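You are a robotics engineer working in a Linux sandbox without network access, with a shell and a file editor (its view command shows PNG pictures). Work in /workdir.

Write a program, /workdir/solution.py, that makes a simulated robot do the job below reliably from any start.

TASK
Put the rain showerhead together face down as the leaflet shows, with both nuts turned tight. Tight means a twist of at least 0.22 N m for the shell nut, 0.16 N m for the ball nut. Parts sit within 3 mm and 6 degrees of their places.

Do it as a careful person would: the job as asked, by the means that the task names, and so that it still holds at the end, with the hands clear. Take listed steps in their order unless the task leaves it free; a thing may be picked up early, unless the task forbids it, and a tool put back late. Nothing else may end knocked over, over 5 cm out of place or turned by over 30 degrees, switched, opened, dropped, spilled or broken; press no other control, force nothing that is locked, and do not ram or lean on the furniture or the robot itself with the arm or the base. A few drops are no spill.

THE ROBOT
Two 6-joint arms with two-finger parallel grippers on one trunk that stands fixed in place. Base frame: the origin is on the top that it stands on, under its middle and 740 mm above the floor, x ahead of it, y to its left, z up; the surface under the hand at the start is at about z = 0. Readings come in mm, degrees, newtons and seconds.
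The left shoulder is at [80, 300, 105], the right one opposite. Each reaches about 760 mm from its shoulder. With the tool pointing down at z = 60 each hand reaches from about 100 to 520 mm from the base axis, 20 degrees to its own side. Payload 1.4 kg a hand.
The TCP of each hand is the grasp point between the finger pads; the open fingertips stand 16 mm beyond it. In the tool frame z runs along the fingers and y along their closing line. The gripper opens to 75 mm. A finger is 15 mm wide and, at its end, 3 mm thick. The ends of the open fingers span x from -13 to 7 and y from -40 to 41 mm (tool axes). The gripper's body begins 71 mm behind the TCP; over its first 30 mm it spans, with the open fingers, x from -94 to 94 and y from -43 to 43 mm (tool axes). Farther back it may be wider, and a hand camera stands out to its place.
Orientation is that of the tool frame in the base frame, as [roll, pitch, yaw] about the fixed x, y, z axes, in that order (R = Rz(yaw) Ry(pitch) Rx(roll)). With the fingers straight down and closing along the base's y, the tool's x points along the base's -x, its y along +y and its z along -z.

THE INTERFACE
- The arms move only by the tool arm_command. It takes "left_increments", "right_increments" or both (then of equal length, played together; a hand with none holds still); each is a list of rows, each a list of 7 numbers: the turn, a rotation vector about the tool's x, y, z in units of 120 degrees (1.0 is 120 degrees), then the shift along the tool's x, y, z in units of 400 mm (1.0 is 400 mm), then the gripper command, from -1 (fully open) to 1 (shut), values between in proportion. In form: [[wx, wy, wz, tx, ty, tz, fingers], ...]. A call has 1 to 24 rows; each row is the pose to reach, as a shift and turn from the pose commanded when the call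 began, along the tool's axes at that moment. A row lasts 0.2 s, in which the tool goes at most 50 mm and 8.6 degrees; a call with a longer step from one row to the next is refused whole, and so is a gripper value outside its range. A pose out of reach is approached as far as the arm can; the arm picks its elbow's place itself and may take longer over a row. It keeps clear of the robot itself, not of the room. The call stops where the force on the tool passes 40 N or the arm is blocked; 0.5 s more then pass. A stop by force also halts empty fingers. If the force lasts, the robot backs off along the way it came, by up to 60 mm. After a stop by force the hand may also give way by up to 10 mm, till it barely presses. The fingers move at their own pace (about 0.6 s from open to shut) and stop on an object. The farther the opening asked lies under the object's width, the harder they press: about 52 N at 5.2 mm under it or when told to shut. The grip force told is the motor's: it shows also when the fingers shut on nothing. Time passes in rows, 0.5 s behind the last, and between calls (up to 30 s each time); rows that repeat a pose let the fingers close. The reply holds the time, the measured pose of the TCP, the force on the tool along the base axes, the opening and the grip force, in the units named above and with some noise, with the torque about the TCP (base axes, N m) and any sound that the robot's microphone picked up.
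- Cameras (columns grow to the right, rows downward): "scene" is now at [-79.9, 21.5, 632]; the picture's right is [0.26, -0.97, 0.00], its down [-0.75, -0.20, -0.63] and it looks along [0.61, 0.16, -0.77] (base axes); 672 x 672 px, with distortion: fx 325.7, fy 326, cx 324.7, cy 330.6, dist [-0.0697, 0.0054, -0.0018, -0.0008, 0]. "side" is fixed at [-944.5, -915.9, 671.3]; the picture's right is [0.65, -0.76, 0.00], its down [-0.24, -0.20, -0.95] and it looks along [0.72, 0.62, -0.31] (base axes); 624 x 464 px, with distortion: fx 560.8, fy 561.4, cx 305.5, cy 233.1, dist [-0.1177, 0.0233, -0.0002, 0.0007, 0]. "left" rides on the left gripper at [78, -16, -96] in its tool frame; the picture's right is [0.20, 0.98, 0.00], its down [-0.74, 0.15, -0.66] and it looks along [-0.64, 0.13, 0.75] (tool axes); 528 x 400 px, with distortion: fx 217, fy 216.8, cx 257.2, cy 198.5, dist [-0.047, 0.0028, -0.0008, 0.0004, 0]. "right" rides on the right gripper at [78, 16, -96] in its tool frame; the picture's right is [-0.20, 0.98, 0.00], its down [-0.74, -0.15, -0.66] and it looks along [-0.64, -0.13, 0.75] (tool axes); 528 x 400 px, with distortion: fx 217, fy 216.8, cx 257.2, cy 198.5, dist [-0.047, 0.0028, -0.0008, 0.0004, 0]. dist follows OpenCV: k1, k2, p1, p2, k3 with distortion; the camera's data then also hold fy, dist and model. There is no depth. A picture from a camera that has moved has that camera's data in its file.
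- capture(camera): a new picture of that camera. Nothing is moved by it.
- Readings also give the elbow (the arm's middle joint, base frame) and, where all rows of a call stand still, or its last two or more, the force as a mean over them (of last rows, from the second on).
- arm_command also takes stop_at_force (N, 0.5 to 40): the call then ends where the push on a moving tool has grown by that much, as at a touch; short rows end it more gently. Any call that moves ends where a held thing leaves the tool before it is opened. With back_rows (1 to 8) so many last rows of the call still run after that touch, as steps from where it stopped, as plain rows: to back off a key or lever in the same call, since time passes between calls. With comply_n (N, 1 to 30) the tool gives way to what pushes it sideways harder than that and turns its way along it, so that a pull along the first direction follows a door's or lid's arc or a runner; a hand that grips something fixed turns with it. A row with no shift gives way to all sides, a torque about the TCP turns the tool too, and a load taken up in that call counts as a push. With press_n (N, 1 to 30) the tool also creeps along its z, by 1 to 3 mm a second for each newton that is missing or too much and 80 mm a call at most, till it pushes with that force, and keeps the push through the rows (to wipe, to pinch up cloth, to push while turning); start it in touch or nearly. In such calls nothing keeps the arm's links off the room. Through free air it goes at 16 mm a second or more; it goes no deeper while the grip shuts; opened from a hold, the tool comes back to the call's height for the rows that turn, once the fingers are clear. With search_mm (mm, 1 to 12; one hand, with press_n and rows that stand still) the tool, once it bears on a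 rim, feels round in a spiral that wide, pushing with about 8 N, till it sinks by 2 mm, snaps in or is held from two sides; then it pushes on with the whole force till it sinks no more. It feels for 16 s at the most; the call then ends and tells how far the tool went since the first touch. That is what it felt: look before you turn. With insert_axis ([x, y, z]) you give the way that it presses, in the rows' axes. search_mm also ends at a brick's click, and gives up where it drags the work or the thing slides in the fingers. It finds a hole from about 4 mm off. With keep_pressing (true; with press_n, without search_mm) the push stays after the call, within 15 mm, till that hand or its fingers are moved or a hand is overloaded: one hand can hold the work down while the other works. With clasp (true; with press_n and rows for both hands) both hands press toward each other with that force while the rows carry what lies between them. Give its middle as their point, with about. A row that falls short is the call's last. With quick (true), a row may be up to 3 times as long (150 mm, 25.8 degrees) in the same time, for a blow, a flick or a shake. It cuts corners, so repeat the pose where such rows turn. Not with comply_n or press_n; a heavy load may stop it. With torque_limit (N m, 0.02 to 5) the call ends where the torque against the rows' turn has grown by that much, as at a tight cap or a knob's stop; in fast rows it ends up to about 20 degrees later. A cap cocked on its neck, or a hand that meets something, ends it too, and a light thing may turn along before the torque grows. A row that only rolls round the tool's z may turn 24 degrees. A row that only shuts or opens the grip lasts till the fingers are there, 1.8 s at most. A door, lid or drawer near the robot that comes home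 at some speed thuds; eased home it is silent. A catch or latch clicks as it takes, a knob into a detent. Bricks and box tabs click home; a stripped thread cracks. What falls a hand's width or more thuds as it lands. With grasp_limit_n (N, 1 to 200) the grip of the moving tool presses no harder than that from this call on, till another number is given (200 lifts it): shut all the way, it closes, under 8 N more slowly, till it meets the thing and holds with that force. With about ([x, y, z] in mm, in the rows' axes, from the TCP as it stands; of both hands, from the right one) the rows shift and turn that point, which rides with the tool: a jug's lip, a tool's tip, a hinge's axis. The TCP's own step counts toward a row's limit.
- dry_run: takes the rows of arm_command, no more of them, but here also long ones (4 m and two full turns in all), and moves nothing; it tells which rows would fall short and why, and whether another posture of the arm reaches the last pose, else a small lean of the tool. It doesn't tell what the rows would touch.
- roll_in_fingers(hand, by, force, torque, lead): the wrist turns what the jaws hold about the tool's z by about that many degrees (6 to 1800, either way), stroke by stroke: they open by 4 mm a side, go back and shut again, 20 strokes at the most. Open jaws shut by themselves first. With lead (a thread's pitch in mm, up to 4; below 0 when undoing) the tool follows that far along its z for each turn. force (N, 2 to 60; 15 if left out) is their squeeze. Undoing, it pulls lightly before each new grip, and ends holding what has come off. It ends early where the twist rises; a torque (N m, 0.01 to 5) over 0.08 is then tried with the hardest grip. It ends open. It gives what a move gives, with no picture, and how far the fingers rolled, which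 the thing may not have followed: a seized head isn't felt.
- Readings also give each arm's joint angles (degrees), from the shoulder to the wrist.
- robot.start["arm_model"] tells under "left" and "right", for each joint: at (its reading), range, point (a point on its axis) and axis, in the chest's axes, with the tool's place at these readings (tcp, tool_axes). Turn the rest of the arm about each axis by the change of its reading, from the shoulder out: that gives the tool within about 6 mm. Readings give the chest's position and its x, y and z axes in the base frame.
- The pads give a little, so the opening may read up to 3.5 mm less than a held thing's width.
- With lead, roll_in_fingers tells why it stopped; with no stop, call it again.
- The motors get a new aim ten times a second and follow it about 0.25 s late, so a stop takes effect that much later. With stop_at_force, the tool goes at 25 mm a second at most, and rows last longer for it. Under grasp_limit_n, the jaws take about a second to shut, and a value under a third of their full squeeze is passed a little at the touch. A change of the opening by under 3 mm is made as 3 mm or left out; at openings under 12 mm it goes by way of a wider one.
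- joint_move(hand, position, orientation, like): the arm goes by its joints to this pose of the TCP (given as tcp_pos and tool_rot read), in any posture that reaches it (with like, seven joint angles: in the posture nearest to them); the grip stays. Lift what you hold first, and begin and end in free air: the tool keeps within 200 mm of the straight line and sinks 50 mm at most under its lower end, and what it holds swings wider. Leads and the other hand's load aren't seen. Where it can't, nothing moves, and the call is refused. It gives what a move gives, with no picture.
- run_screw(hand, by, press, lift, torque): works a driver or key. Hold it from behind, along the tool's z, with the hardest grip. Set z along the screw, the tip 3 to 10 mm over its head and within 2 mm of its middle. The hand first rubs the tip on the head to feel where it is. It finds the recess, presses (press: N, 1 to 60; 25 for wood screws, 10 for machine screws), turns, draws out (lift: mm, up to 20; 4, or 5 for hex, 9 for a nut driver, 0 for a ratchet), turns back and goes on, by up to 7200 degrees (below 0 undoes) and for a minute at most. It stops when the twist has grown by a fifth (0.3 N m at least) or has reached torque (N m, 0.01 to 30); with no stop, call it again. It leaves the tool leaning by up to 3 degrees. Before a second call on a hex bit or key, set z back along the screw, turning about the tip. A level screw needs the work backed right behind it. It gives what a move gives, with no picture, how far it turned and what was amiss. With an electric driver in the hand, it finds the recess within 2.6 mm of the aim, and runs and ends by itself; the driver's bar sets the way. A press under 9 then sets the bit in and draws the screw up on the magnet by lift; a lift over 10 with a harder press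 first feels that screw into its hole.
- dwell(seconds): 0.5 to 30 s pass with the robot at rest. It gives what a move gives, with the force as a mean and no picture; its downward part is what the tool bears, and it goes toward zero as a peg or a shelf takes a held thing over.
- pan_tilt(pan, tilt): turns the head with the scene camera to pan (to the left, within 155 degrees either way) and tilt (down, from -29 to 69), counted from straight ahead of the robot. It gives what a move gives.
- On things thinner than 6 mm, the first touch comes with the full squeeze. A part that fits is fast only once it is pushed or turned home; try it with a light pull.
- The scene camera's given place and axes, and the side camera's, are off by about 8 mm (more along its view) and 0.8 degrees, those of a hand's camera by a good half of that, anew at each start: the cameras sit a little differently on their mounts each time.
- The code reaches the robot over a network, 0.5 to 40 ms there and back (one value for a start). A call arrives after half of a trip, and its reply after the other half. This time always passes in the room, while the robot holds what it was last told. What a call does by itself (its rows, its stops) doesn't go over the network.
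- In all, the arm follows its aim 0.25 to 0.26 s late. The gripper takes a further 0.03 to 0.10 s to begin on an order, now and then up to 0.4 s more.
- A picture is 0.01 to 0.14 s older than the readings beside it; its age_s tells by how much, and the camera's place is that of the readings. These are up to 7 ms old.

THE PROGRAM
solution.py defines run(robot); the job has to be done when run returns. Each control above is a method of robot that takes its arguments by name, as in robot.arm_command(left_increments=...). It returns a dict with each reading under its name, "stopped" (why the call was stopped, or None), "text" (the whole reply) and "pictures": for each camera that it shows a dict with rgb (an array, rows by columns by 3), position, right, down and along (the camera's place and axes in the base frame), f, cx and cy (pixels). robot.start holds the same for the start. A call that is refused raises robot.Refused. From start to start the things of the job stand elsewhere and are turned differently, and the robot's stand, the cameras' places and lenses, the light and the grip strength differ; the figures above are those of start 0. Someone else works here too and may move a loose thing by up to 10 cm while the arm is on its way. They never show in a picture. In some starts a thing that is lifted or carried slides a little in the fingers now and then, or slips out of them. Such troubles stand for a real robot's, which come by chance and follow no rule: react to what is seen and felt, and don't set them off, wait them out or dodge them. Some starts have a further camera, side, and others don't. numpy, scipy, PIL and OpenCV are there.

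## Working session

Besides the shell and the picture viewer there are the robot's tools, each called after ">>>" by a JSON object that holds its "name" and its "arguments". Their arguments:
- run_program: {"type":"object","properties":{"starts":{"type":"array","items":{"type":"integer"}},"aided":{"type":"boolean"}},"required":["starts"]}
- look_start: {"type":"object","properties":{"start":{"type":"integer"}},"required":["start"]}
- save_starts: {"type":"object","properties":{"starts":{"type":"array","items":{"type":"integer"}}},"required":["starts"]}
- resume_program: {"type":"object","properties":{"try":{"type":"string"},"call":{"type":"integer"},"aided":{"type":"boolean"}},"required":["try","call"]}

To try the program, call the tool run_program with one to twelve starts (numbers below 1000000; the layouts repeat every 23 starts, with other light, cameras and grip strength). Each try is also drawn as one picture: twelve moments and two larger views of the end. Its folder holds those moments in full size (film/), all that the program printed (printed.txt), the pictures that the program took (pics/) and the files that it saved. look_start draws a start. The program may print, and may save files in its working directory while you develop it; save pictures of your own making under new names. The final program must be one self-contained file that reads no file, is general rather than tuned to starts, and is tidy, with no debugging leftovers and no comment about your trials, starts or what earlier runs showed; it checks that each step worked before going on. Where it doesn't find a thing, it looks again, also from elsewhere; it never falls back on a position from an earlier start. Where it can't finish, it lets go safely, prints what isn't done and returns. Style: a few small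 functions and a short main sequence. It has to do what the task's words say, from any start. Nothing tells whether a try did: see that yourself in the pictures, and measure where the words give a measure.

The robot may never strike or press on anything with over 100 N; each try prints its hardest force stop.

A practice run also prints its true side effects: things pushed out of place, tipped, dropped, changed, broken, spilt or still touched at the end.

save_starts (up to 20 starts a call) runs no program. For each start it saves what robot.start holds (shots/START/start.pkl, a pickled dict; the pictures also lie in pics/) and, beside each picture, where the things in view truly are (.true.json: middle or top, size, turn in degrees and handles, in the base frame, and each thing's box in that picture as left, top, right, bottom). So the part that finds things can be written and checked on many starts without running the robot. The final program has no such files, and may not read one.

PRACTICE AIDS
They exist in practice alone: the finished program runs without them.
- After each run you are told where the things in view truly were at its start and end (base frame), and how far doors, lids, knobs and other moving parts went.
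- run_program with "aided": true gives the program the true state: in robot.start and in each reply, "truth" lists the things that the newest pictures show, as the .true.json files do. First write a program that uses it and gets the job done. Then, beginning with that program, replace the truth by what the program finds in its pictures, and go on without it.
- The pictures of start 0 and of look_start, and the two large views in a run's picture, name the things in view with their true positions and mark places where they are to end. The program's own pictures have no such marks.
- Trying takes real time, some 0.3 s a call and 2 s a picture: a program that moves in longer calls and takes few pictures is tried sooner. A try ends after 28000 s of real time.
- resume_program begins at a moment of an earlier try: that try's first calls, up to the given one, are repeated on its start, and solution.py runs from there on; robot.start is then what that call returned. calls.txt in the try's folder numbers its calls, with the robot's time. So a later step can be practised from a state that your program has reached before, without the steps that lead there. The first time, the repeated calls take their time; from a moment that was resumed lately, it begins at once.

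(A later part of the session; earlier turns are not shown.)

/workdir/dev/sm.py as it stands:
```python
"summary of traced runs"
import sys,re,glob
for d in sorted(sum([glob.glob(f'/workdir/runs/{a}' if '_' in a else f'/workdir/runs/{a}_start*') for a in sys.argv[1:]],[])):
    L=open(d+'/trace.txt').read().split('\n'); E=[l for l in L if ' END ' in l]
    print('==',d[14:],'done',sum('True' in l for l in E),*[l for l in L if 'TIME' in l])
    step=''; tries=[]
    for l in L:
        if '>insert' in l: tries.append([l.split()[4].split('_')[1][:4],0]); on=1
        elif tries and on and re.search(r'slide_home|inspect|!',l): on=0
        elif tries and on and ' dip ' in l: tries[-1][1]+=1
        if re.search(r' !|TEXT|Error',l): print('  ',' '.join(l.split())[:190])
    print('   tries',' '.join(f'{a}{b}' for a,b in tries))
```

>>> {"name": "run_program", "arguments": {"starts": [0,1,2,3,4,5], "aided": true}}

```text
start 0: the program ran to its end; ended at 808 s after 614 calls; force stops 0; side effects: none; picture: runs/040_start0/film.png
truly, at the start (base frame, mm): face plate middle [323.0, 190.0, 38.0], turned -17.0 degrees; nozzle pad middle [359.0, 17.0, 10.0], turned -28.0 degrees; nozzle pad middle [315.0, -261.0, 10.0], turned -72.0 degrees; nozzle pad middle [401.0, -191.0, 10.0], turned 173.0 degrees; nozzle pad middle [211.0, -181.0, 10.0], turned -58.0 degrees; nozzle pad middle [508.0, -92.0, 10.0], turned 169.0 degrees; nozzle pad middle [224.0, 28.0, 10.0], turned -143.0 degrees; jet ring middle [471.0, 76.0, 4.0], turned -144.0 degrees; spreader disc middle [208.0, 426.0, 7.0], turned -156.0 degrees; stem seal middle [196.0, -78.0, 4.0], turned 14.0 degrees; back shell middle [317.0, 733.0, 17.0], turned 1.0 degrees; flow limiter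 middle [490.0, -3.0, 6.0], turned -94.0 degrees; ball seat middle [551.0, -188.0, 5.0], turned 93.0 degrees; ball joint middle [471.0, 449.0, 20.0], turned 122.0 degrees; inlet strainer middle [286.0, 608.0, 8.0], turned -172.0 degrees; shell nut middle [524.0, 317.0, 5.0], turned -86.0 degrees
truly, at the end (base frame, mm): face plate middle [231.0, -6.0, 38.0], turned -58.0 degrees; nozzle pad middle [254.0, 38.0, 13.0], turned 62.0 degrees; nozzle pad middle [279.0, -5.0, 13.0], turned 1.0 degrees; nozzle pad middle [256.0, -49.0, 13.0], turned -58.0 degrees; nozzle pad middle [204.0, 36.0, 13.0], turned 122.0 degrees; jet ring middle [231.0, -6.0, 7.0], turned 175.0 degrees; spreader disc middle [230.0, -7.0, 19.0], turned 62.0 degrees; stem seal middle [230.0, -7.0, 30.0], turned 5.0 degrees; back shell middle [231.0, -7.0, 31.0], turned -116.0 degrees; flow limiter middle [490.0, -3.0, 6.0], turned -94.0 degrees; ball seat middle [551.0, -188.0, 5.0], turned 93.0 degrees; ball joint middle [471.0, 449.0, 20.0], turned 122.0 degrees; inlet strainer middle [286.0, 608.0, 8.0], turned -172.0 degrees; shell nut middle [524.0, 317.0, 5.0], turned -86.0 degrees; ball nut middle [418.0, 517.0, 16.0], turned 157.0 degrees
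nozzle pad: the nozzle pad does not sit right
spreader disc: the spreader disc is not in the hand
stem seal: the right arm stopped: out of reach
back shell: the face plate is not where it was

start 1: the program ran to its end; ended at 861 s after 719 calls; force stops 0; side effects: rain pad0 is still touched; picture: runs/040_start1/film.png
truly, at the start (base frame, mm): face plate middle [368.0, 69.0, 38.0], turned -60.0 degrees; nozzle pad middle [301.0, -132.0, 10.0], turned -76.0 degrees; nozzle pad middle [158.0, 47.0, 10.0], turned 119.0 degrees; nozzle pad middle [194.0, -121.0, 10.0], turned 92.0 degrees; nozzle pad middle [537.0, -209.0, 10.0], turned -102.0 degrees; nozzle pad middle [416.0, -200.0, 10.0], turned 145.0 degrees; nozzle pad middle [398.0, -322.0, 10.0], turned -143.0 degrees; jet ring middle [525.0, 80.0, 4.0], turned -48.0 degrees; spreader disc middle [354.0, 293.0, 7.0], turned -109.0 degrees; stem seal middle [510.0, -59.0, 4.0], turned 15.0 degrees; back shell middle [582.0, 466.0, 17.0], turned 133.0 degrees; flow limiter middle [314.0, -330.0, 6.0], turned -12.0 degrees; ball seat middle [504.0, -271.0, 5.0], turned 93.0 degrees; ball joint middle [511.0, 149.0, 20.0], turned -79.0 degrees; inlet strainer middle [238.0, 405.0, 8.0], turned -73.0 degrees; shell nut middle [574.0, 294.0, 5.0], turned 38.0 degrees
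truly, at the end (base frame, mm): face plate middle [234.0, -10.0, 38.0], turned -91.0 degrees; nozzle pad middle [257.0, -320.0, 124.0], turned -15.0 degrees; nozzle pad middle [246.0, 189.0, 10.0], turned 138.0 degrees; nozzle pad middle [268.0, -249.0, 10.0], turned 80.0 degrees; nozzle pad middle [537.0, -209.0, 10.0], turned -102.0 degrees; nozzle pad middle [416.0, -200.0, 10.0], turned 145.0 degrees; nozzle pad middle [398.0, -322.0, 10.0], turned -143.0 degrees; jet ring middle [234.0, -10.0, 7.0], turned -88.0 degrees; spreader disc middle [354.0, 293.0, 7.0], turned -109.0 degrees; stem seal middle [510.0, -59.0, 4.0], turned 15.0 degrees; back shell middle [582.0, 466.0, 17.0], turned 133.0 degrees; flow limiter middle [314.0, -330.0, 6.0], turned -12.0 degrees; ball seat middle [504.0, -271.0, 5.0], turned 93.0 degrees; ball joint middle [511.0, 149.0, 20.0], turned -79.0 degrees; inlet strainer middle [238.0, 405.0, 8.0], turned -73.0 degrees; shell nut middle [574.0, 294.0, 5.0], turned 38.0 degrees
nozzle pad: the nozzle pad would not go in
nozzle pad: the nozzle pad would not go in
nozzle pad: the nozzle pad would not go in
nozzle pad: the nozzle pad would not go in
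nozzle pad: the nozzle pad would not go in
Not fitted: nozzle pad, nozzle pad, nozzle pad, nozzle pad, nozzle pad, nozzle pad, spreader disc, stem seal, back shell, shell nut, flow limiter, ball seat, ball joint, ball nut, inlet strainer

start 2: the program ran to its end; ended at 291 s after 221 calls; force stops 0; side effects: rain jets is still touched; picture: runs/040_start2/film.png
truly, at the start (base frame, mm): face plate middle [421.0, -174.0, 38.0], turned -58.0 degrees; nozzle pad middle [394.0, -339.0, 10.0], turned -171.0 degrees; nozzle pad middle [218.0, -267.0, 10.0], turned -56.0 degrees; nozzle pad middle [348.0, -641.0, 10.0], turned 177.0 degrees; nozzle pad middle [448.0, -426.0, 10.0], turned -6.0 degrees; nozzle pad middle [643.0, -585.0, 10.0], turned 163.0 degrees; nozzle pad middle [479.0, -548.0, 10.0], turned -82.0 degrees; jet ring middle [282.0, -498.0, 4.0], turned -83.0 degrees; spreader disc middle [186.0, 81.0, 7.0], turned -148.0 degrees; stem seal middle [580.0, -326.0, 4.0], turned -156.0 degrees; back shell middle [408.0, 136.0, 17.0], turned 178.0 degrees; flow limiter middle [215.0, -405.0, 6.0], turned 3.0 degrees; ball seat middle [550.0, -451.0, 5.0], turned 145.0 degrees; ball joint middle [185.0, -144.0, 20.0], turned 115.0 degrees; inlet strainer middle [439.0, -1.0, 8.0], turned 158.0 degrees; shell nut middle [511.0, 11.0, 5.0], turned 8.0 degrees
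truly, at the end (base frame, mm): face plate middle [271.0, -27.0, 40.0], turned -22.0 degrees; nozzle pad middle [394.0, -339.0, 10.0], turned -171.0 degrees; nozzle pad middle [218.0, -267.0, 10.0], turned -56.0 degrees; nozzle pad middle [348.0, -641.0, 10.0], turned 177.0 degrees; nozzle pad middle [448.0, -426.0, 10.0], turned -6.0 degrees; nozzle pad middle [643.0, -585.0, 10.0], turned 163.0 degrees; nozzle pad middle [479.0, -548.0, 10.0], turned -82.0 degrees; jet ring middle [254.0, -315.0, 171.0], turned -41.0 degrees; spreader disc middle [195.0, 83.0, 7.0], turned -142.0 degrees; stem seal middle [580.0, -326.0, 4.0], turned -156.0 degrees; back shell middle [408.0, 136.0, 17.0], turned 178.0 degrees; flow limiter middle [215.0, -405.0, 6.0], turned 3.0 degrees; ball seat middle [550.0, -451.0, 5.0], turned 145.0 degrees; ball joint middle [185.0, -144.0, 20.0], turned 115.0 degrees; inlet strainer middle [439.0, -1.0, 8.0], turned 158.0 degrees; shell nut middle [511.0, 11.0, 5.0], turned 8.0 degrees
jet ring: the spreader disc is not where it was
jet ring: the spreader disc is not where it was
jet ring: the spreader disc is not where it was
jet ring: the spreader disc is not where it was
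jet ring: the right arm stopped: stopped in row 9 (right hand): the held thing left the tool; the commanded pose is now the measured one
Not fitted: jet ring, nozzle pad, nozzle pad, nozzle pad, nozzle pad, nozzle pad, nozzle pad, spreader disc, stem seal, back shell, shell nut, flow limiter, ball seat, ball joint, ball nut, inlet strainer

start 3: the program ran to its end; ended at 583 s after 486 calls; force stops 0; side effects: none; picture: runs/040_start3/film.png
truly, at the start (base frame, mm): face plate middle [383.0, 180.0, 38.0], turned -92.0 degrees; nozzle pad middle [259.0, 297.0, 10.0], turned 100.0 degrees; nozzle pad middle [170.0, 25.0, 10.0], turned -38.0 degrees; nozzle pad middle [360.0, -222.0, 10.0], turned 145.0 degrees; nozzle pad middle [541.0, 176.0, 10.0], turned -175.0 degrees; nozzle pad middle [454.0, -299.0, 10.0], turned 104.0 degrees; nozzle pad middle [262.0, -225.0, 10.0], turned 87.0 degrees; jet ring middle [321.0, -64.0, 4.0], turned 130.0 degrees; spreader disc middle [369.0, 459.0, 7.0], turned -7.0 degrees; stem seal middle [151.0, -158.0, 4.0], turned 122.0 degrees; back shell middle [551.0, 643.0, 17.0], turned 61.0 degrees; flow limiter middle [536.0, -149.0, 6.0], turned 8.0 degrees; ball seat middle [235.0, -109.0, 5.0], turned -10.0 degrees; ball joint middle [611.0, 242.0, 20.0], turned -147.0 degrees; inlet strainer middle [300.0, 656.0, 8.0], turned 28.0 degrees; shell nut middle [562.0, 402.0, 5.0], turned -127.0 degrees
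truly, at the end (base frame, mm): face plate middle [227.0, 1.0, 38.0], turned -141.0 degrees; nozzle pad middle [259.0, 297.0, 10.0], turned 100.0 degrees; nozzle pad middle [220.0, 524.0, 10.0], turned 83.0 degrees; nozzle pad middle [360.0, -222.0, 10.0], turned 145.0 degrees; nozzle pad middle [541.0, 176.0, 10.0], turned -175.0 degrees; nozzle pad middle [454.0, -299.0, 10.0], turned 104.0 degrees; nozzle pad middle [262.0, -225.0, 10.0], turned 87.0 degrees; jet ring middle [227.0, 2.0, 7.0], turned 129.0 degrees; spreader disc middle [369.0, 459.0, 7.0], turned -7.0 degrees; stem seal middle [151.0, -158.0, 4.0], turned 122.0 degrees; back shell middle [551.0, 643.0, 17.0], turned 61.0 degrees; flow limiter middle [536.0, -149.0, 6.0], turned 8.0 degrees; ball seat middle [235.0, -109.0, 5.0], turned -10.0 degrees; ball joint middle [611.0, 242.0, 20.0], turned -147.0 degrees; inlet strainer middle [300.0, 656.0, 8.0], turned 28.0 degrees; shell nut middle [562.0, 402.0, 5.0], turned -127.0 degrees
jet ring: the jet ring does not sit right
jet ring: the right arm stopped: stopped in row 4 (right hand): the held thing left the tool; the commanded pose is now the measured one
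jet ring: the jet ring is nowhere to be seen
jet ring: the jet ring is nowhere to be seen
jet ring: the jet ring is nowhere to be seen
Not fitted: jet ring, nozzle pad, nozzle pad, nozzle pad, nozzle pad, nozzle pad, nozzle pad, spreader disc, stem seal, back shell, shell nut, flow limiter, ball seat, ball joint, ball nut, inlet strainer

start 4: the program ran to its end; ended at 171 s after 123 calls; force stops 0; side effects: none; picture: runs/040_start4/film.png
truly, at the start (base frame, mm): face plate middle [378.0, 56.0, 38.0], turned -92.0 degrees; nozzle pad middle [266.0, 92.0, 10.0], turned -1.0 degrees; nozzle pad middle [372.0, -393.0, 10.0], turned -66.0 degrees; nozzle pad middle [425.0, -88.0, 10.0], turned -120.0 degrees; nozzle pad middle [179.0, -238.0, 10.0], turned -173.0 degrees; nozzle pad middle [362.0, -273.0, 10.0], turned 62.0 degrees; nozzle pad middle [480.0, -326.0, 10.0], turned -55.0 degrees; jet ring middle [535.0, -23.0, 4.0], turned -158.0 degrees; spreader disc middle [155.0, 131.0, 7.0], turned -96.0 degrees; stem seal middle [246.0, -29.0, 4.0], turned -4.0 degrees; back shell middle [456.0, 376.0, 17.0], turned -90.0 degrees; flow limiter middle [232.0, -166.0, 6.0], turned 14.0 degrees; ball seat middle [563.0, -318.0, 5.0], turned -154.0 degrees; ball joint middle [292.0, 533.0, 20.0], turned -106.0 degrees; inlet strainer middle [344.0, 531.0, 8.0], turned 51.0 degrees; shell nut middle [510.0, 228.0, 5.0], turned -4.0 degrees
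truly, at the end (base frame, mm): face plate middle [372.0, 132.0, 42.0], turned -94.0 degrees; nozzle pad middle [323.0, 223.0, 10.0], turned 22.0 degrees; nozzle pad middle [372.0, -393.0, 10.0], turned -66.0 degrees; nozzle pad middle [425.0, -88.0, 10.0], turned -120.0 degrees; nozzle pad middle [179.0, -238.0, 10.0], turned -173.0 degrees; nozzle pad middle [362.0, -273.0, 10.0], turned 62.0 degrees; nozzle pad middle [480.0, -326.0, 10.0], turned -55.0 degrees; jet ring middle [535.0, -23.0, 4.0], turned -158.0 degrees; spreader disc middle [269.0, 354.0, 7.0], turned -19.0 degrees; stem seal middle [322.0, -170.0, 4.0], turned -24.0 degrees; back shell middle [456.0, 376.0, 17.0], turned -90.0 degrees; flow limiter middle [232.0, -166.0, 6.0], turned 14.0 degrees; ball seat middle [563.0, -318.0, 5.0], turned -154.0 degrees; ball joint middle [292.0, 533.0, 20.0], turned -106.0 degrees; inlet strainer middle [344.0, 531.0, 8.0], turned 51.0 degrees; shell nut middle [510.0, 228.0, 5.0], turned -4.0 degrees
jet ring: the face plate is not in the hand
jet ring: the face plate is not in the hand
jet ring: the face plate is not in the hand
jet ring: the face plate is not where it was
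jet ring: the face plate is not where it was
Not fitted: jet ring, nozzle pad, nozzle pad, nozzle pad, nozzle pad, nozzle pad, nozzle pad, spreader disc, stem seal, back shell, shell nut, flow limiter, ball seat, ball joint, ball nut, inlet strainer

start 5: the program ran to its end; ended at 608 s after 453 calls; force stops 0; side effects: none; picture: runs/040_start5/film.png
truly, at the start (base frame, mm): face plate middle [339.0, 66.0, 38.0], turned 174.0 degrees; nozzle pad middle [489.0, 117.0, 10.0], turned -169.0 degrees; nozzle pad middle [308.0, -93.0, 10.0], turned 104.0 degrees; nozzle pad middle [516.0, -262.0, 10.0], turned 154.0 degrees; nozzle pad middle [489.0, 312.0, 10.0], turned 132.0 degrees; nozzle pad middle [448.0, -151.0, 10.0], turned -139.0 degrees; nozzle pad middle [328.0, -189.0, 10.0], turned 113.0 degrees; jet ring middle [144.0, 25.0, 4.0], turned -153.0 degrees; spreader disc middle [326.0, 288.0, 7.0], turned 5.0 degrees; stem seal middle [461.0, -52.0, 4.0], turned 166.0 degrees; back shell middle [262.0, 530.0, 17.0], turned -84.0 degrees; flow limiter middle [210.0, -152.0, 6.0], turned -37.0 degrees; ball seat middle [117.0, -128.0, 5.0], turned -9.0 degrees; ball joint middle [454.0, 199.0, 20.0], turned 158.0 degrees; inlet strainer middle [249.0, 657.0, 8.0], turned 82.0 degrees; shell nut middle [209.0, 228.0, 5.0], turned -73.0 degrees
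truly, at the end (base frame, mm): face plate middle [230.0, -2.0, 38.0], turned 160.0 degrees; nozzle pad middle [267.0, 30.0, 13.0], turned 39.0 degrees; nozzle pad middle [192.0, -33.0, 13.0], turned -141.0 degrees; nozzle pad middle [276.0, -18.0, 13.0], turned -19.0 degrees; nozzle pad middle [238.0, -51.0, 13.0], turned -80.0 degrees; nozzle pad middle [222.0, 46.0, 13.0], turned 100.0 degrees; jet ring middle [230.0, -2.0, 7.0], turned -166.0 degrees; spreader disc middle [229.0, -1.0, 19.0], turned -81.0 degrees; stem seal middle [230.0, -2.0, 30.0], turned -177.0 degrees; back shell middle [231.0, -2.0, 31.0], turned 160.0 degrees; flow limiter middle [210.0, -152.0, 6.0], turned -37.0 degrees; ball seat middle [117.0, -128.0, 5.0], turned -9.0 degrees; ball joint middle [454.0, 199.0, 20.0], turned 158.0 degrees; inlet strainer middle [249.0, 657.0, 8.0], turned 82.0 degrees; shell nut middle [209.0, 228.0, 5.0], turned -73.0 degrees; ball nut middle [449.0, 539.0, 16.0], turned 92.0 degrees
jet ring: the jet ring is not where it was
```

```bash
cd /workdir; python dev/sm.py 040
```

```text
== 040_start0 done 10  614  808 TIME real 740.25 cpu 27.28
   394 518 !fit Trouble('the nozzle pad does not sit right')
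   434 574 !pick Trouble('the spreader disc is not in the hand')
   506 664 TEXT right hand out of reach, approached as far as the arm can: row 2 (row 2: the arm would meet the other arm; short by 3.0 mm and 0.0 degrees)
   507 664 !push_seal Trouble('the right arm stopped: out of reach')
   575 758 !fit Trouble('the face plate is not where it was')
   IndexError: list index out of range
   tries ring1 pad7 pad1 pad1 pad1 pad1 pad1 pad1 disc1 seal1 seal2 shel1
== 040_start1 done 1  719  859 TIME real 788.76 cpu 21.07
   234 296 !insert Trouble('the nozzle pad would not go in')
   357 439 !insert Trouble('the nozzle pad would not go in')
   487 589 !insert Trouble('the nozzle pad would not go in')
   611 732 !insert Trouble('the nozzle pad would not go in')
   715 852 !insert Trouble('the nozzle pad would not go in')
   tries ring1 pad8 pad8 pad8 pad8 pad8
== 040_start2 done 0  221  289 TIME real 221.56 cpu 27.87
   38 56 !pick Trouble('the spreader disc is not where it was')
   48 70 !pick Trouble('the spreader disc is not where it was')
   58 84 !pick Trouble('the spreader disc is not where it was')
   68 98 !pick Trouble('the spreader disc is not where it was')
   216 281 TEXT stopped in row 9 (right hand): the held thing left the tool; the commanded pose is now the measured one
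   217 282 !slide_home Trouble('the right arm stopped: stopped in row 9 (right hand): the held thing left the tool; the commanded pose is now the measured one')
   tries ring1
== 040_start3 done 0  486  582 TIME real 443.53 cpu 51.58
   149 197 !fit Trouble('the jet ring does not sit right')
   163 222 TEXT stopped in row 4 (right hand): the held thing left the tool; the commanded pose is now the measured one
   164 223 !pick Trouble('the right arm stopped: stopped in row 4 (right hand): the held thing left the tool; the commanded pose is now the measured one')
   272 346 !fit Trouble('the jet ring is nowhere to be seen')
   378 464 !fit Trouble('the jet ring is nowhere to be seen')
   484 582 !fit Trouble('the jet ring is nowhere to be seen')
   tries ring1
== 040_start4 done 0  123  169 TIME real 137.18 cpu 11.40
   96 135 !set_down Trouble('the face plate is not in the hand')
   99 141 !set_down Trouble('the face plate is not in the hand')
   101 143 !set_down Trouble('the face plate is not in the hand')
   108 151 !set_down Trouble('the face plate is not where it was')
   120 166 !pick Trouble('the face plate is not where it was')
   tries 
== 040_start5 done 10  453  608 TIME real 512.52 cpu 26.48
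   90 130 !pick Trouble('the jet ring is not where it was')
   IndexError: list index out of range
   tries ring1 pad1 pad1 pad1 pad1 pad1 pad1 disc1 seal1 shel1
```

```bash
cd /workdir && ls && wc -l src/*.py dev/*.py
```

```text
dev
lay.py
m1.png
m2.png
pics
runs
shots
solution.py
src
start0
   140 src/a_geometry.py
   199 src/b_shapes.py
   125 src/c_vision.py
   167 src/d_world.py
   273 src/e_arm.py
   170 src/f_survey.py
   196 src/g_handling.py
   287 src/h_assembly.py
    78 dev/base.py
    65 dev/cal1.py
    36 dev/cal2.py
    15 dev/cal3.py
    25 dev/cal4.py
    69 dev/collect.py
    17 dev/crops.py
    30 dev/d1.py
     8 dev/d2.py
    11 dev/d3.py
    22 dev/dots.py
     5 dev/ed.py
    25 dev/fine.py
    26 dev/fr2.py
    15 dev/fr3.py
    14 dev/frp.py
    18 dev/full.py
    46 dev/geo.py
   120 dev/h.py
    37 dev/kin.py
    24 dev/lays.py
    20 dev/lead.py
    53 dev/mot.py
    11 dev/mounts.py
    26 dev/obs.py
    16 dev/ov.py
    25 dev/plan.py
    21 dev/plot.py
    44 dev/rec.py
    28 dev/see.py
    29 dev/selfc.py
    12 dev/sm.py
    18 dev/sq.py
    10 dev/sv.py
    14 dev/tex.py
    13 dev/tops.py
    14 dev/tops2.py
    15 dev/v1.py
    26 dev/ws.py
    35 dev/x1.py
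    16 dev/x2.py
    32 dev/x3.py
    29 dev/x4.py
    19 dev/x5.py
  2789 total
```

```bash
cd /workdir && cat src/a_geometry.py src/b_shapes.py
```

```text
"""Puts the rain showerhead together, face down, in the leaflet's order."""
from collections import namedtuple
from types import SimpleNamespace

import cv2
import numpy as np
from scipy import ndimage
from scipy.linalg import block_diag
from scipy.spatial import ConvexHull
from scipy.spatial.transform import Rotation

# ---------------------------------------------------------------- geometry
# Lengths are in mm, angles in degrees, poses are 4 x 4 matrices.

UP = np.array([0.0, 0.0, 1.0])


def pose(position=(0, 0, 0), rotation=np.eye(3)):
    T = np.eye(4)
    T[:3, :3], T[:3, 3] = rotation, position
    return T


def turn(vector):
    return cv2.Rodrigues(np.radians(np.asarray(vector, float)))[0]


def turn_vector(rotation):
    return Rotation.from_matrix(rotation).as_rotvec(degrees=True)


def inverse(T):
    return pose(-T[:3, :3].T @ T[:3, 3], T[:3, :3].T)


def apply(T, points):
    return np.asarray(points, float) @ T[:3, :3].T + T[:3, 3]


def upright(position, yaw=0.0):
    return pose(position, turn([0, 0, yaw]))


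def raised(T, height):
    return pose([0, 0, height]) @ T


def nudged(T, change):
    """T shifted by change[:3] and turned by change[3:], both in its own axes."""
    return T @ pose(change[:3], turn(change[3:]))


def difference(A, B):
    """The change that nudges A onto B."""
    D = inverse(A) @ B
    return np.r_[D[:3, 3], turn_vector(D[:3, :3])]


def bearing(vector):
    return np.degrees(np.arctan2(vector[1], vector[0]))


def heading(angle):
    return np.array([np.cos(np.radians(angle)), np.sin(np.radians(angle)), 0.0])


def wrap(angle, period=360.0):
    return (angle + period / 2) % period - period / 2


def norm(v):
    return np.linalg.norm(v, axis=-1)


def unit(v):
    return v / np.maximum(norm(v), 1e-9)[..., None]


# -------------------------------------------------------------- kinematics
# Joints: swing, shoulder, elbow, wrist pitch, wrist yaw, roll. Poses count from the arm's foot.

BASES = {"left": np.array([60.0, 300.0, 0.0]), "right": np.array([60.0, -300.0, 0.0])}
SHOULDER = np.array([20.0, 0.0, 105.0])
UPPER_ARM = np.array([0.0, 0.0, 264.0])
FOREARM = np.array([-60.0, 0.0, 245.0])
WRIST = np.array([0.0, 0.0, 74.0])
HAND = np.array([44.0, 0.0, 166.3])
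JOINT_LOW = np.array([-145.0, -85.0, 3.0, -87.5, -86.0, -117.5])
JOINT_HIGH = np.array([145.0, 115.0, 172.0, 87.5, 86.0, 117.5])


def chain(q):
    """The shoulder, elbow, two wrist points and TCP, and the tool's rotation."""
    swing = turn([0, 0, q[0]])
    points = [swing @ SHOULDER]
    for link, pitch in zip((UPPER_ARM, FOREARM, WRIST), np.cumsum(q[1:4])):
        R = swing @ turn([0, pitch, 0])
        points.append(points[-1] + R @ link)
    R = R @ turn([q[4], 0, 0]) @ turn([0, 0, q[5]])
    return np.array(points + [points[-1] + R @ HAND]), R


def forward(q):
    points, R = chain(q)
    return pose(points[-1], R)


def joints_for(T):
    """Joint angles for a tool pose; beyond reach the elbow comes out under its limit."""
    centre = T[:3, 3] - T[:3, :3] @ HAND
    swing = bearing(centre)
    M = turn([0, 0, -swing]) @ T[:3, :3]
    pitch = np.degrees(np.arctan2(M[0, 2], M[2, 2])) % 360
    yaw = -np.degrees(np.arcsin(np.clip(M[1, 2], -1, 1)))
    roll = np.degrees(np.arctan2(M[1, 0], M[1, 1]))
    x, _, z = turn([0, 0, -swing]) @ centre - turn([0, pitch, 0]) @ WRIST - SHOULDER
    a, b = norm(UPPER_ARM), norm(FOREARM)
    bend = np.arccos(np.clip((x * x + z * z - a * a - b * b) / (2 * a * b), -1, 1))
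    shoulder = np.degrees(np.arctan2(x, z) - np.arctan2(b * np.sin(bend), a + b * np.cos(bend)))
    elbow = np.degrees(bend - np.arctan2(FOREARM[0], FOREARM[2]))
    return np.array([swing, shoulder, elbow, pitch - shoulder - elbow, yaw, roll])


def spare_travel(q):
    return min((q - JOINT_LOW).min(), (JOINT_HIGH - q).min())


def gravity_torques(q):
    """About what the arm's weight puts on each joint, in N m."""
    points, R = chain(np.r_[0, q[1:]])
    centres = np.vstack([(points[:3] + points[1:4]) / 2, points[3] + R @ [10, 0, 70]])
    weights = np.array([0.0128, 0.0098, 0.0059, 0.0088])
    x, y = (centres[3] - points[3])[:2] * weights[3]
    pitching = [weights[k:] @ (centres[k:, 0] - points[k, 0]) for k in range(3)]
    return np.array([0, *pitching, -y * np.cos(np.radians(q[1:4].sum())), R[:, 2] @ [-y, x, 0]])


def pointing(position, facing, lean=0.0):
    """A tool pose with the fingers down, leaning forward along the bearing that its camera faces."""
    return pose(position, turn([0, 0, facing]) @ turn([0, 180 - lean, 0]))
from a_geometry import *

# ------------------------------------------------------------------ shapes
# A mark is a short piece of something visible: its point, its direction and its look.

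EDGE, BRIGHT_LINE, DARK_LINE = 0, 1, 2


def circle(radius, z, look=EDGE, centre=(0, 0, 0), span=360):
    count = int(min(radius * span / 180 + 10, 60))
    a = np.radians((np.arange(count) + 0.5) / count * span - span / 2)
    points = np.c_[radius * np.cos(a), radius * np.sin(a), z + 0 * a] + centre
    return np.c_[points, -np.sin(a), np.cos(a), 0 * a, look + 0 * a]


def stroke(start, end, count, look=EDGE):
    start, end = np.array([start, end], float)
    points = start + np.outer((np.arange(count) + 0.5) / count, end - start)
    return np.c_[points, np.tile([*unit(end - start), look], (count, 1))]


def dot(radius, angle, z):
    point = heading(angle) * radius + UP * z
    return np.vstack([stroke(point - axis, point + axis, 1, DARK_LINE) for axis in np.eye(3)[:2]])


def mirrored(*marks):
    return np.vstack([np.vstack(marks) * [1, side, 1, 1, side, 1, 1] for side in (1, -1)])


def sixfold(*marks):
    m = np.vstack(marks)
    turns = [turn([0, 0, 60 * k]) for k in range(6)]
    return np.vstack([np.c_[m[:, :3] @ R, m[:, 3:6] @ R, m[:, 6]] for R in turns])


class Block:
    """A convex solid."""

    def __init__(self, corners):
        self.corners = np.array(corners, float)
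        self.planes = np.unique(ConvexHull(self.corners).equations.round(4), axis=0)

    def hides(self, points, eye, margin=2.0):
        near, far = (p @ self.planes[:, :3].T + self.planes[:, 3] - margin for p in (points, eye))
        crossing = near / (near - far + 1e-9)
        enters = np.where(near > far, crossing, 0).max(1, initial=0)
        return enters < np.where(near > far, 1, crossing).min(1, initial=1)


class Balls:
    """A solid made of balls (x, y, z, radius)."""

    def __init__(self, balls):
        self.balls = balls

    def hides(self, points, eye):
        balls = self.balls[norm(self.balls[:, :3] - eye) > 190]
        centres, rays = balls[:, :3] - eye, unit(points - eye)
        along = np.clip(rays @ centres.T, 0, norm(points - eye)[:, None])
        return np.any(norm(along[..., None] * rays[:, None] - centres) < balls[:, 3], axis=1)


class Shape:
    """A turned part, from its profile of (radius, height), with the origin under its middle."""

    def __init__(self, profile, colour=None, marks=None, extra=(), slab=None, period=0):
        self.profile = np.array(profile, float)
        self.colour, self.slab, self.period = colour, slab, period
        corners = [circle(r, z) for r, z in profile if r > 0]
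        self.marks = np.vstack([*(marks or corners), *extra])
        self.radius = max(norm(self.marks[:, :2]).max(), self.profile[:, 0].max())
        self.height = self.profile[:, 1].max()
        self.tiers = [(self.radius, min(self.height, 13)), *[(r, z) for r, z in profile if z > 13]]
        self.middle = UP * self.height / 2
        self.extent = np.hypot(self.radius, self.height / 2)
        section = np.zeros((320, 320), np.uint8)
        cv2.fillPoly(section, [np.int32(self.profile * 4 + [0, 4])], 1)
        self.section = cv2.erode(section, np.ones((3, 3))) > 0
        steps = np.diff(self.profile, axis=0)
        self.walls = np.array([[*(start + step * (k + 0.5) / count), *unit(step[::-1] * [1, -1])]
                               for start, step in zip(self.profile, steps)
                               for count in [int(norm(step) / 3.14) + 1] for k in range(count)])
        self.points = self.surface()

    def hides(self, points, eye):
        hidden = self.slab.hides(points, eye, -0.3) if self.slab else np.zeros(len(points), bool)
        rays = unit(eye - points)
        along = np.sum((self.middle - points) * rays, axis=1)
        half = np.sqrt(np.maximum(self.extent ** 2 + along ** 2 - norm(self.middle - points) ** 2, 0))
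        near = (half > 0) & (along + half > 0)
        steps = np.linspace(np.maximum(along - half, 0.7), along + half, int(self.extent * 0.6) + 12).T[near]
        x, y, z = np.moveaxis(points[near, None] + steps[..., None] * rays[near, None], 2, 0)
        cells = np.clip([z * 4 + 4.5, np.sqrt(x * x + y * y) * 4 + 0.5], 0, 319).astype(int)
        hidden[near] |= self.section[tuple(cells)].any(1)
        return hidden

    def outline(self, eye):
        """The marks, and the lines along which the outer walls turn away from the eye."""
        r, z, out, up = self.walls[self.walls[:, 2] > 0.1].T
        cosine = (out * r + up * (z - eye[2])) / (out * norm(eye[:2]) + 1e-9)
        marks = [self.marks]
        for side in (1, -1):
            a = np.arctan2(eye[1], eye[0]) + side * np.arccos(np.clip(cosine, -1, 1))
            points = np.c_[r * np.cos(a), r * np.sin(a), z]
            along = unit(np.cross(np.c_[out * np.cos(a), out * np.sin(a), up], points - eye))
            marks.append(np.c_[points, along, EDGE + 0 * a][np.abs(cosine) < 1])
        return np.vstack(marks)

    def surface(self):
        points = np.vstack([circle(r, z)[::3, :3] for r, z in self.walls[:, :2]])
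        if self.slab:
            top = self.slab.corners[self.slab.corners[:, 2] > 0]
            points = np.vstack([points[::3], top * [0.5, 0.5, 1], top * [0.85, 0.85, 1]])
        return points[::len(points) // 120 + 1]


def ring(inner, outer, bottom, top, colour):
    return Shape([(inner, bottom), (outer, bottom), (outer, top), (inner, top)], colour)


def face_plate(covered=False):
    rows = [(35, 11), (46, 17), (56, 7), (56, 20), (65, 10), (65, 21)]
    sector = sixfold(mirrored(*[dot(r, angle, 3.3) for r, angle in rows]), dot(46, 0, 3.3), dot(65, 0, 3.3),
                     stroke(heading(30) * 30 + UP * 8.6, heading(30) * 68 + UP * 8.6, 6, BRIGHT_LINE))
    face = [sector, circle(73.7, 12.9, BRIGHT_LINE), circle(26.3, 8.9, BRIGHT_LINE), circle(13, 3.3), circle(13, 46.1)]
    profile = [(0, 0), (75, 0), (75, 13), (72, 13), (72, 3), (13, 3), (13, 76), (10, 76), (10, 70), (0, 70)]
    return Shape(profile, marks=[circle(12.5, 75.6), circle(10.1, 75.5)], extra=[] if covered else face, period=60)


def nozzle_pad():
    """The origin is under the boss and x points to the plate's rim."""
    inner, outer = np.array([-19.8, 13.4, 0]), np.array([13, 32.5, 0])
    marks = [circle(3.8, 19.5)]
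    for z in (0.8, 8.4):
        arc = circle(70, z, centre=(-47.7, 0, 0), span=54)[::2]
        marks += [arc, mirrored(stroke(inner + UP * z, outer + UP * z, 9),
                                stroke(inner + UP * z, inner * [1, 0, 0] + UP * z, 3))]
    plan = np.vstack([arc[:, :3] * [1, 1, 0], inner, outer, inner * [1, -1, 0], outer * [1, -1, 0]])
    slab = Block(np.vstack([plan + UP * 0.8, plan + UP * 8.4]))
    return Shape([(3, 8), (6.2, 8), (6.2, 18), (3.8, 19.5)], "blue", marks, slab=slab, period=360)


def spreader_disc():
    holes = sixfold(circle(7.9, 4.3, centre=(48, 0, 0)))
    profile = [(13.5, 1.4), (69.0, 1.4), (69.0, 4.0), (19.8, 4.0), (19.8, 14.1), (13.5, 14.1)]
    return Shape(profile, "white", extra=[holes], period=60)


def back_shell():
    dome = [(21 + 54 * k, 23.4 - (23.4 - 5.0) * k ** 2.6) for k in np.linspace(1, 0, 19)]
    profile = [(72, 0), (75, 0), *dome, (21, 34.3), (13.3, 34.3), (13.3, 20)]
    return Shape(profile, marks=[circle(75.1, 5.0), circle(21, 23.4), circle(21, 34.3), circle(13.3, 34.3)])


def ball_joint():
    ball = [(12.3 * np.sin(a), 8.3 - 12.3 * np.cos(a)) for a in np.radians(np.arange(48, 141, 13))]
    profile = [(0, 0), *ball, (8, 20.6), (10.2, 20.6), (10.2, 38), (7.0, 38.6), (7.0, 30), (0, 30)]
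    return Shape(profile, marks=[circle(10.2, 20.6), circle(9.7, 38.6), circle(7.0, 38.6)])


def ball_nut():
    profile = [(14, 0), (17.4, 0), (17.4, 31), (11.0, 31.8), (11.0, 29), (14, 29)]
    return Shape(profile, marks=[circle(17.4, -0.2), circle(17.3, 30.9), circle(11.0, 31.8)])


SHAPES = {
    "face plate": face_plate(),
    "jet ring": ring(13.6, 23.9, 0.4, 8.3, "black"),
    "nozzle pad": nozzle_pad(),
    "spreader disc": spreader_disc(),
    "stem seal": ring(13.5, 18.9, 0.7, 7.6, "red"),
    "back shell": back_shell(),
    "shell nut": ring(13.4, 20.9, 0.5, 10.3, "brass"),
    "flow limiter": ring(0, 8.9, 0.5, 11.2, "green"),
    "ball seat": ring(9.4, 12.8, 0.3, 9.2, "yellow"),
    "ball joint": ball_joint(),
    "ball nut": ball_nut(),
    "inlet strainer": Shape([(0, 0.6), (6.3, 0.6), (6.3, 7.9), (9.5, 7.9), (9.5, 15.3), (6.0, 15.3), (0, 15.3)], "orange"),
}

# The gripper in the tool frame; a finger's y counts from its inner face.
FINGER = np.array([(x, y, z) for z, back, front, thick in
                   [(16, -5, 6, 3), (6, -16, 6, 4), (-42, -55, 7, 20), (-64, -94, 7, 22)]
                   for x in (back, front) for y in (0, thick)])
FINGERS = {side: Block(FINGER * [1, side, 1]) for side in (1, -1)}
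FINGER_EDGES = np.vstack([stroke((5.7, 3.5, 12.3), (6.1, 7.6, -12), 10), stroke((6.1, 7.6, -12), (6.4, 14.9, -30), 8),
                          stroke((-16.5, 0.6, 6), (-33.6, 0.6, -20), 10), stroke((5.7, 1.3, 15.6), (5.7, 2.3, 15.6), 3)])
PALM = Block([(x, y, z) for x in (-85, -5) for y in (-45, 45) for z in (-55, -90)])
TIP = np.array([0.0, 0.0, 16.0])


def gripper_balls(gap):
    """Balls (x, y, z, radius) that cover the fingers, the palm, the wrist and the camera."""
    finger = [(0, 2, 11, 5), (-4, 3, 0, 9), (-3, 5, -16, 10), (-20, 5, -16, 10), (-6, 9, -35, 14),
              (-32, 9, -35, 14), (-6, 10, -55, 15), (-32, 10, -55, 15), (-58, 10, -55, 15), (-82, 10, -66, 15)]
    fingers = [(x, side * (y + gap / 2), z, r) for x, y, z, r in finger for side in (1, -1)]
    return np.array(fingers + [(-44, 0, -100, 45), (-44, 0, -160, 45), (15, 0, -120, 15), (45, 0, -115, 18),
                               (87, 15, -106, 22), (87, -15, -106, 22)])
```

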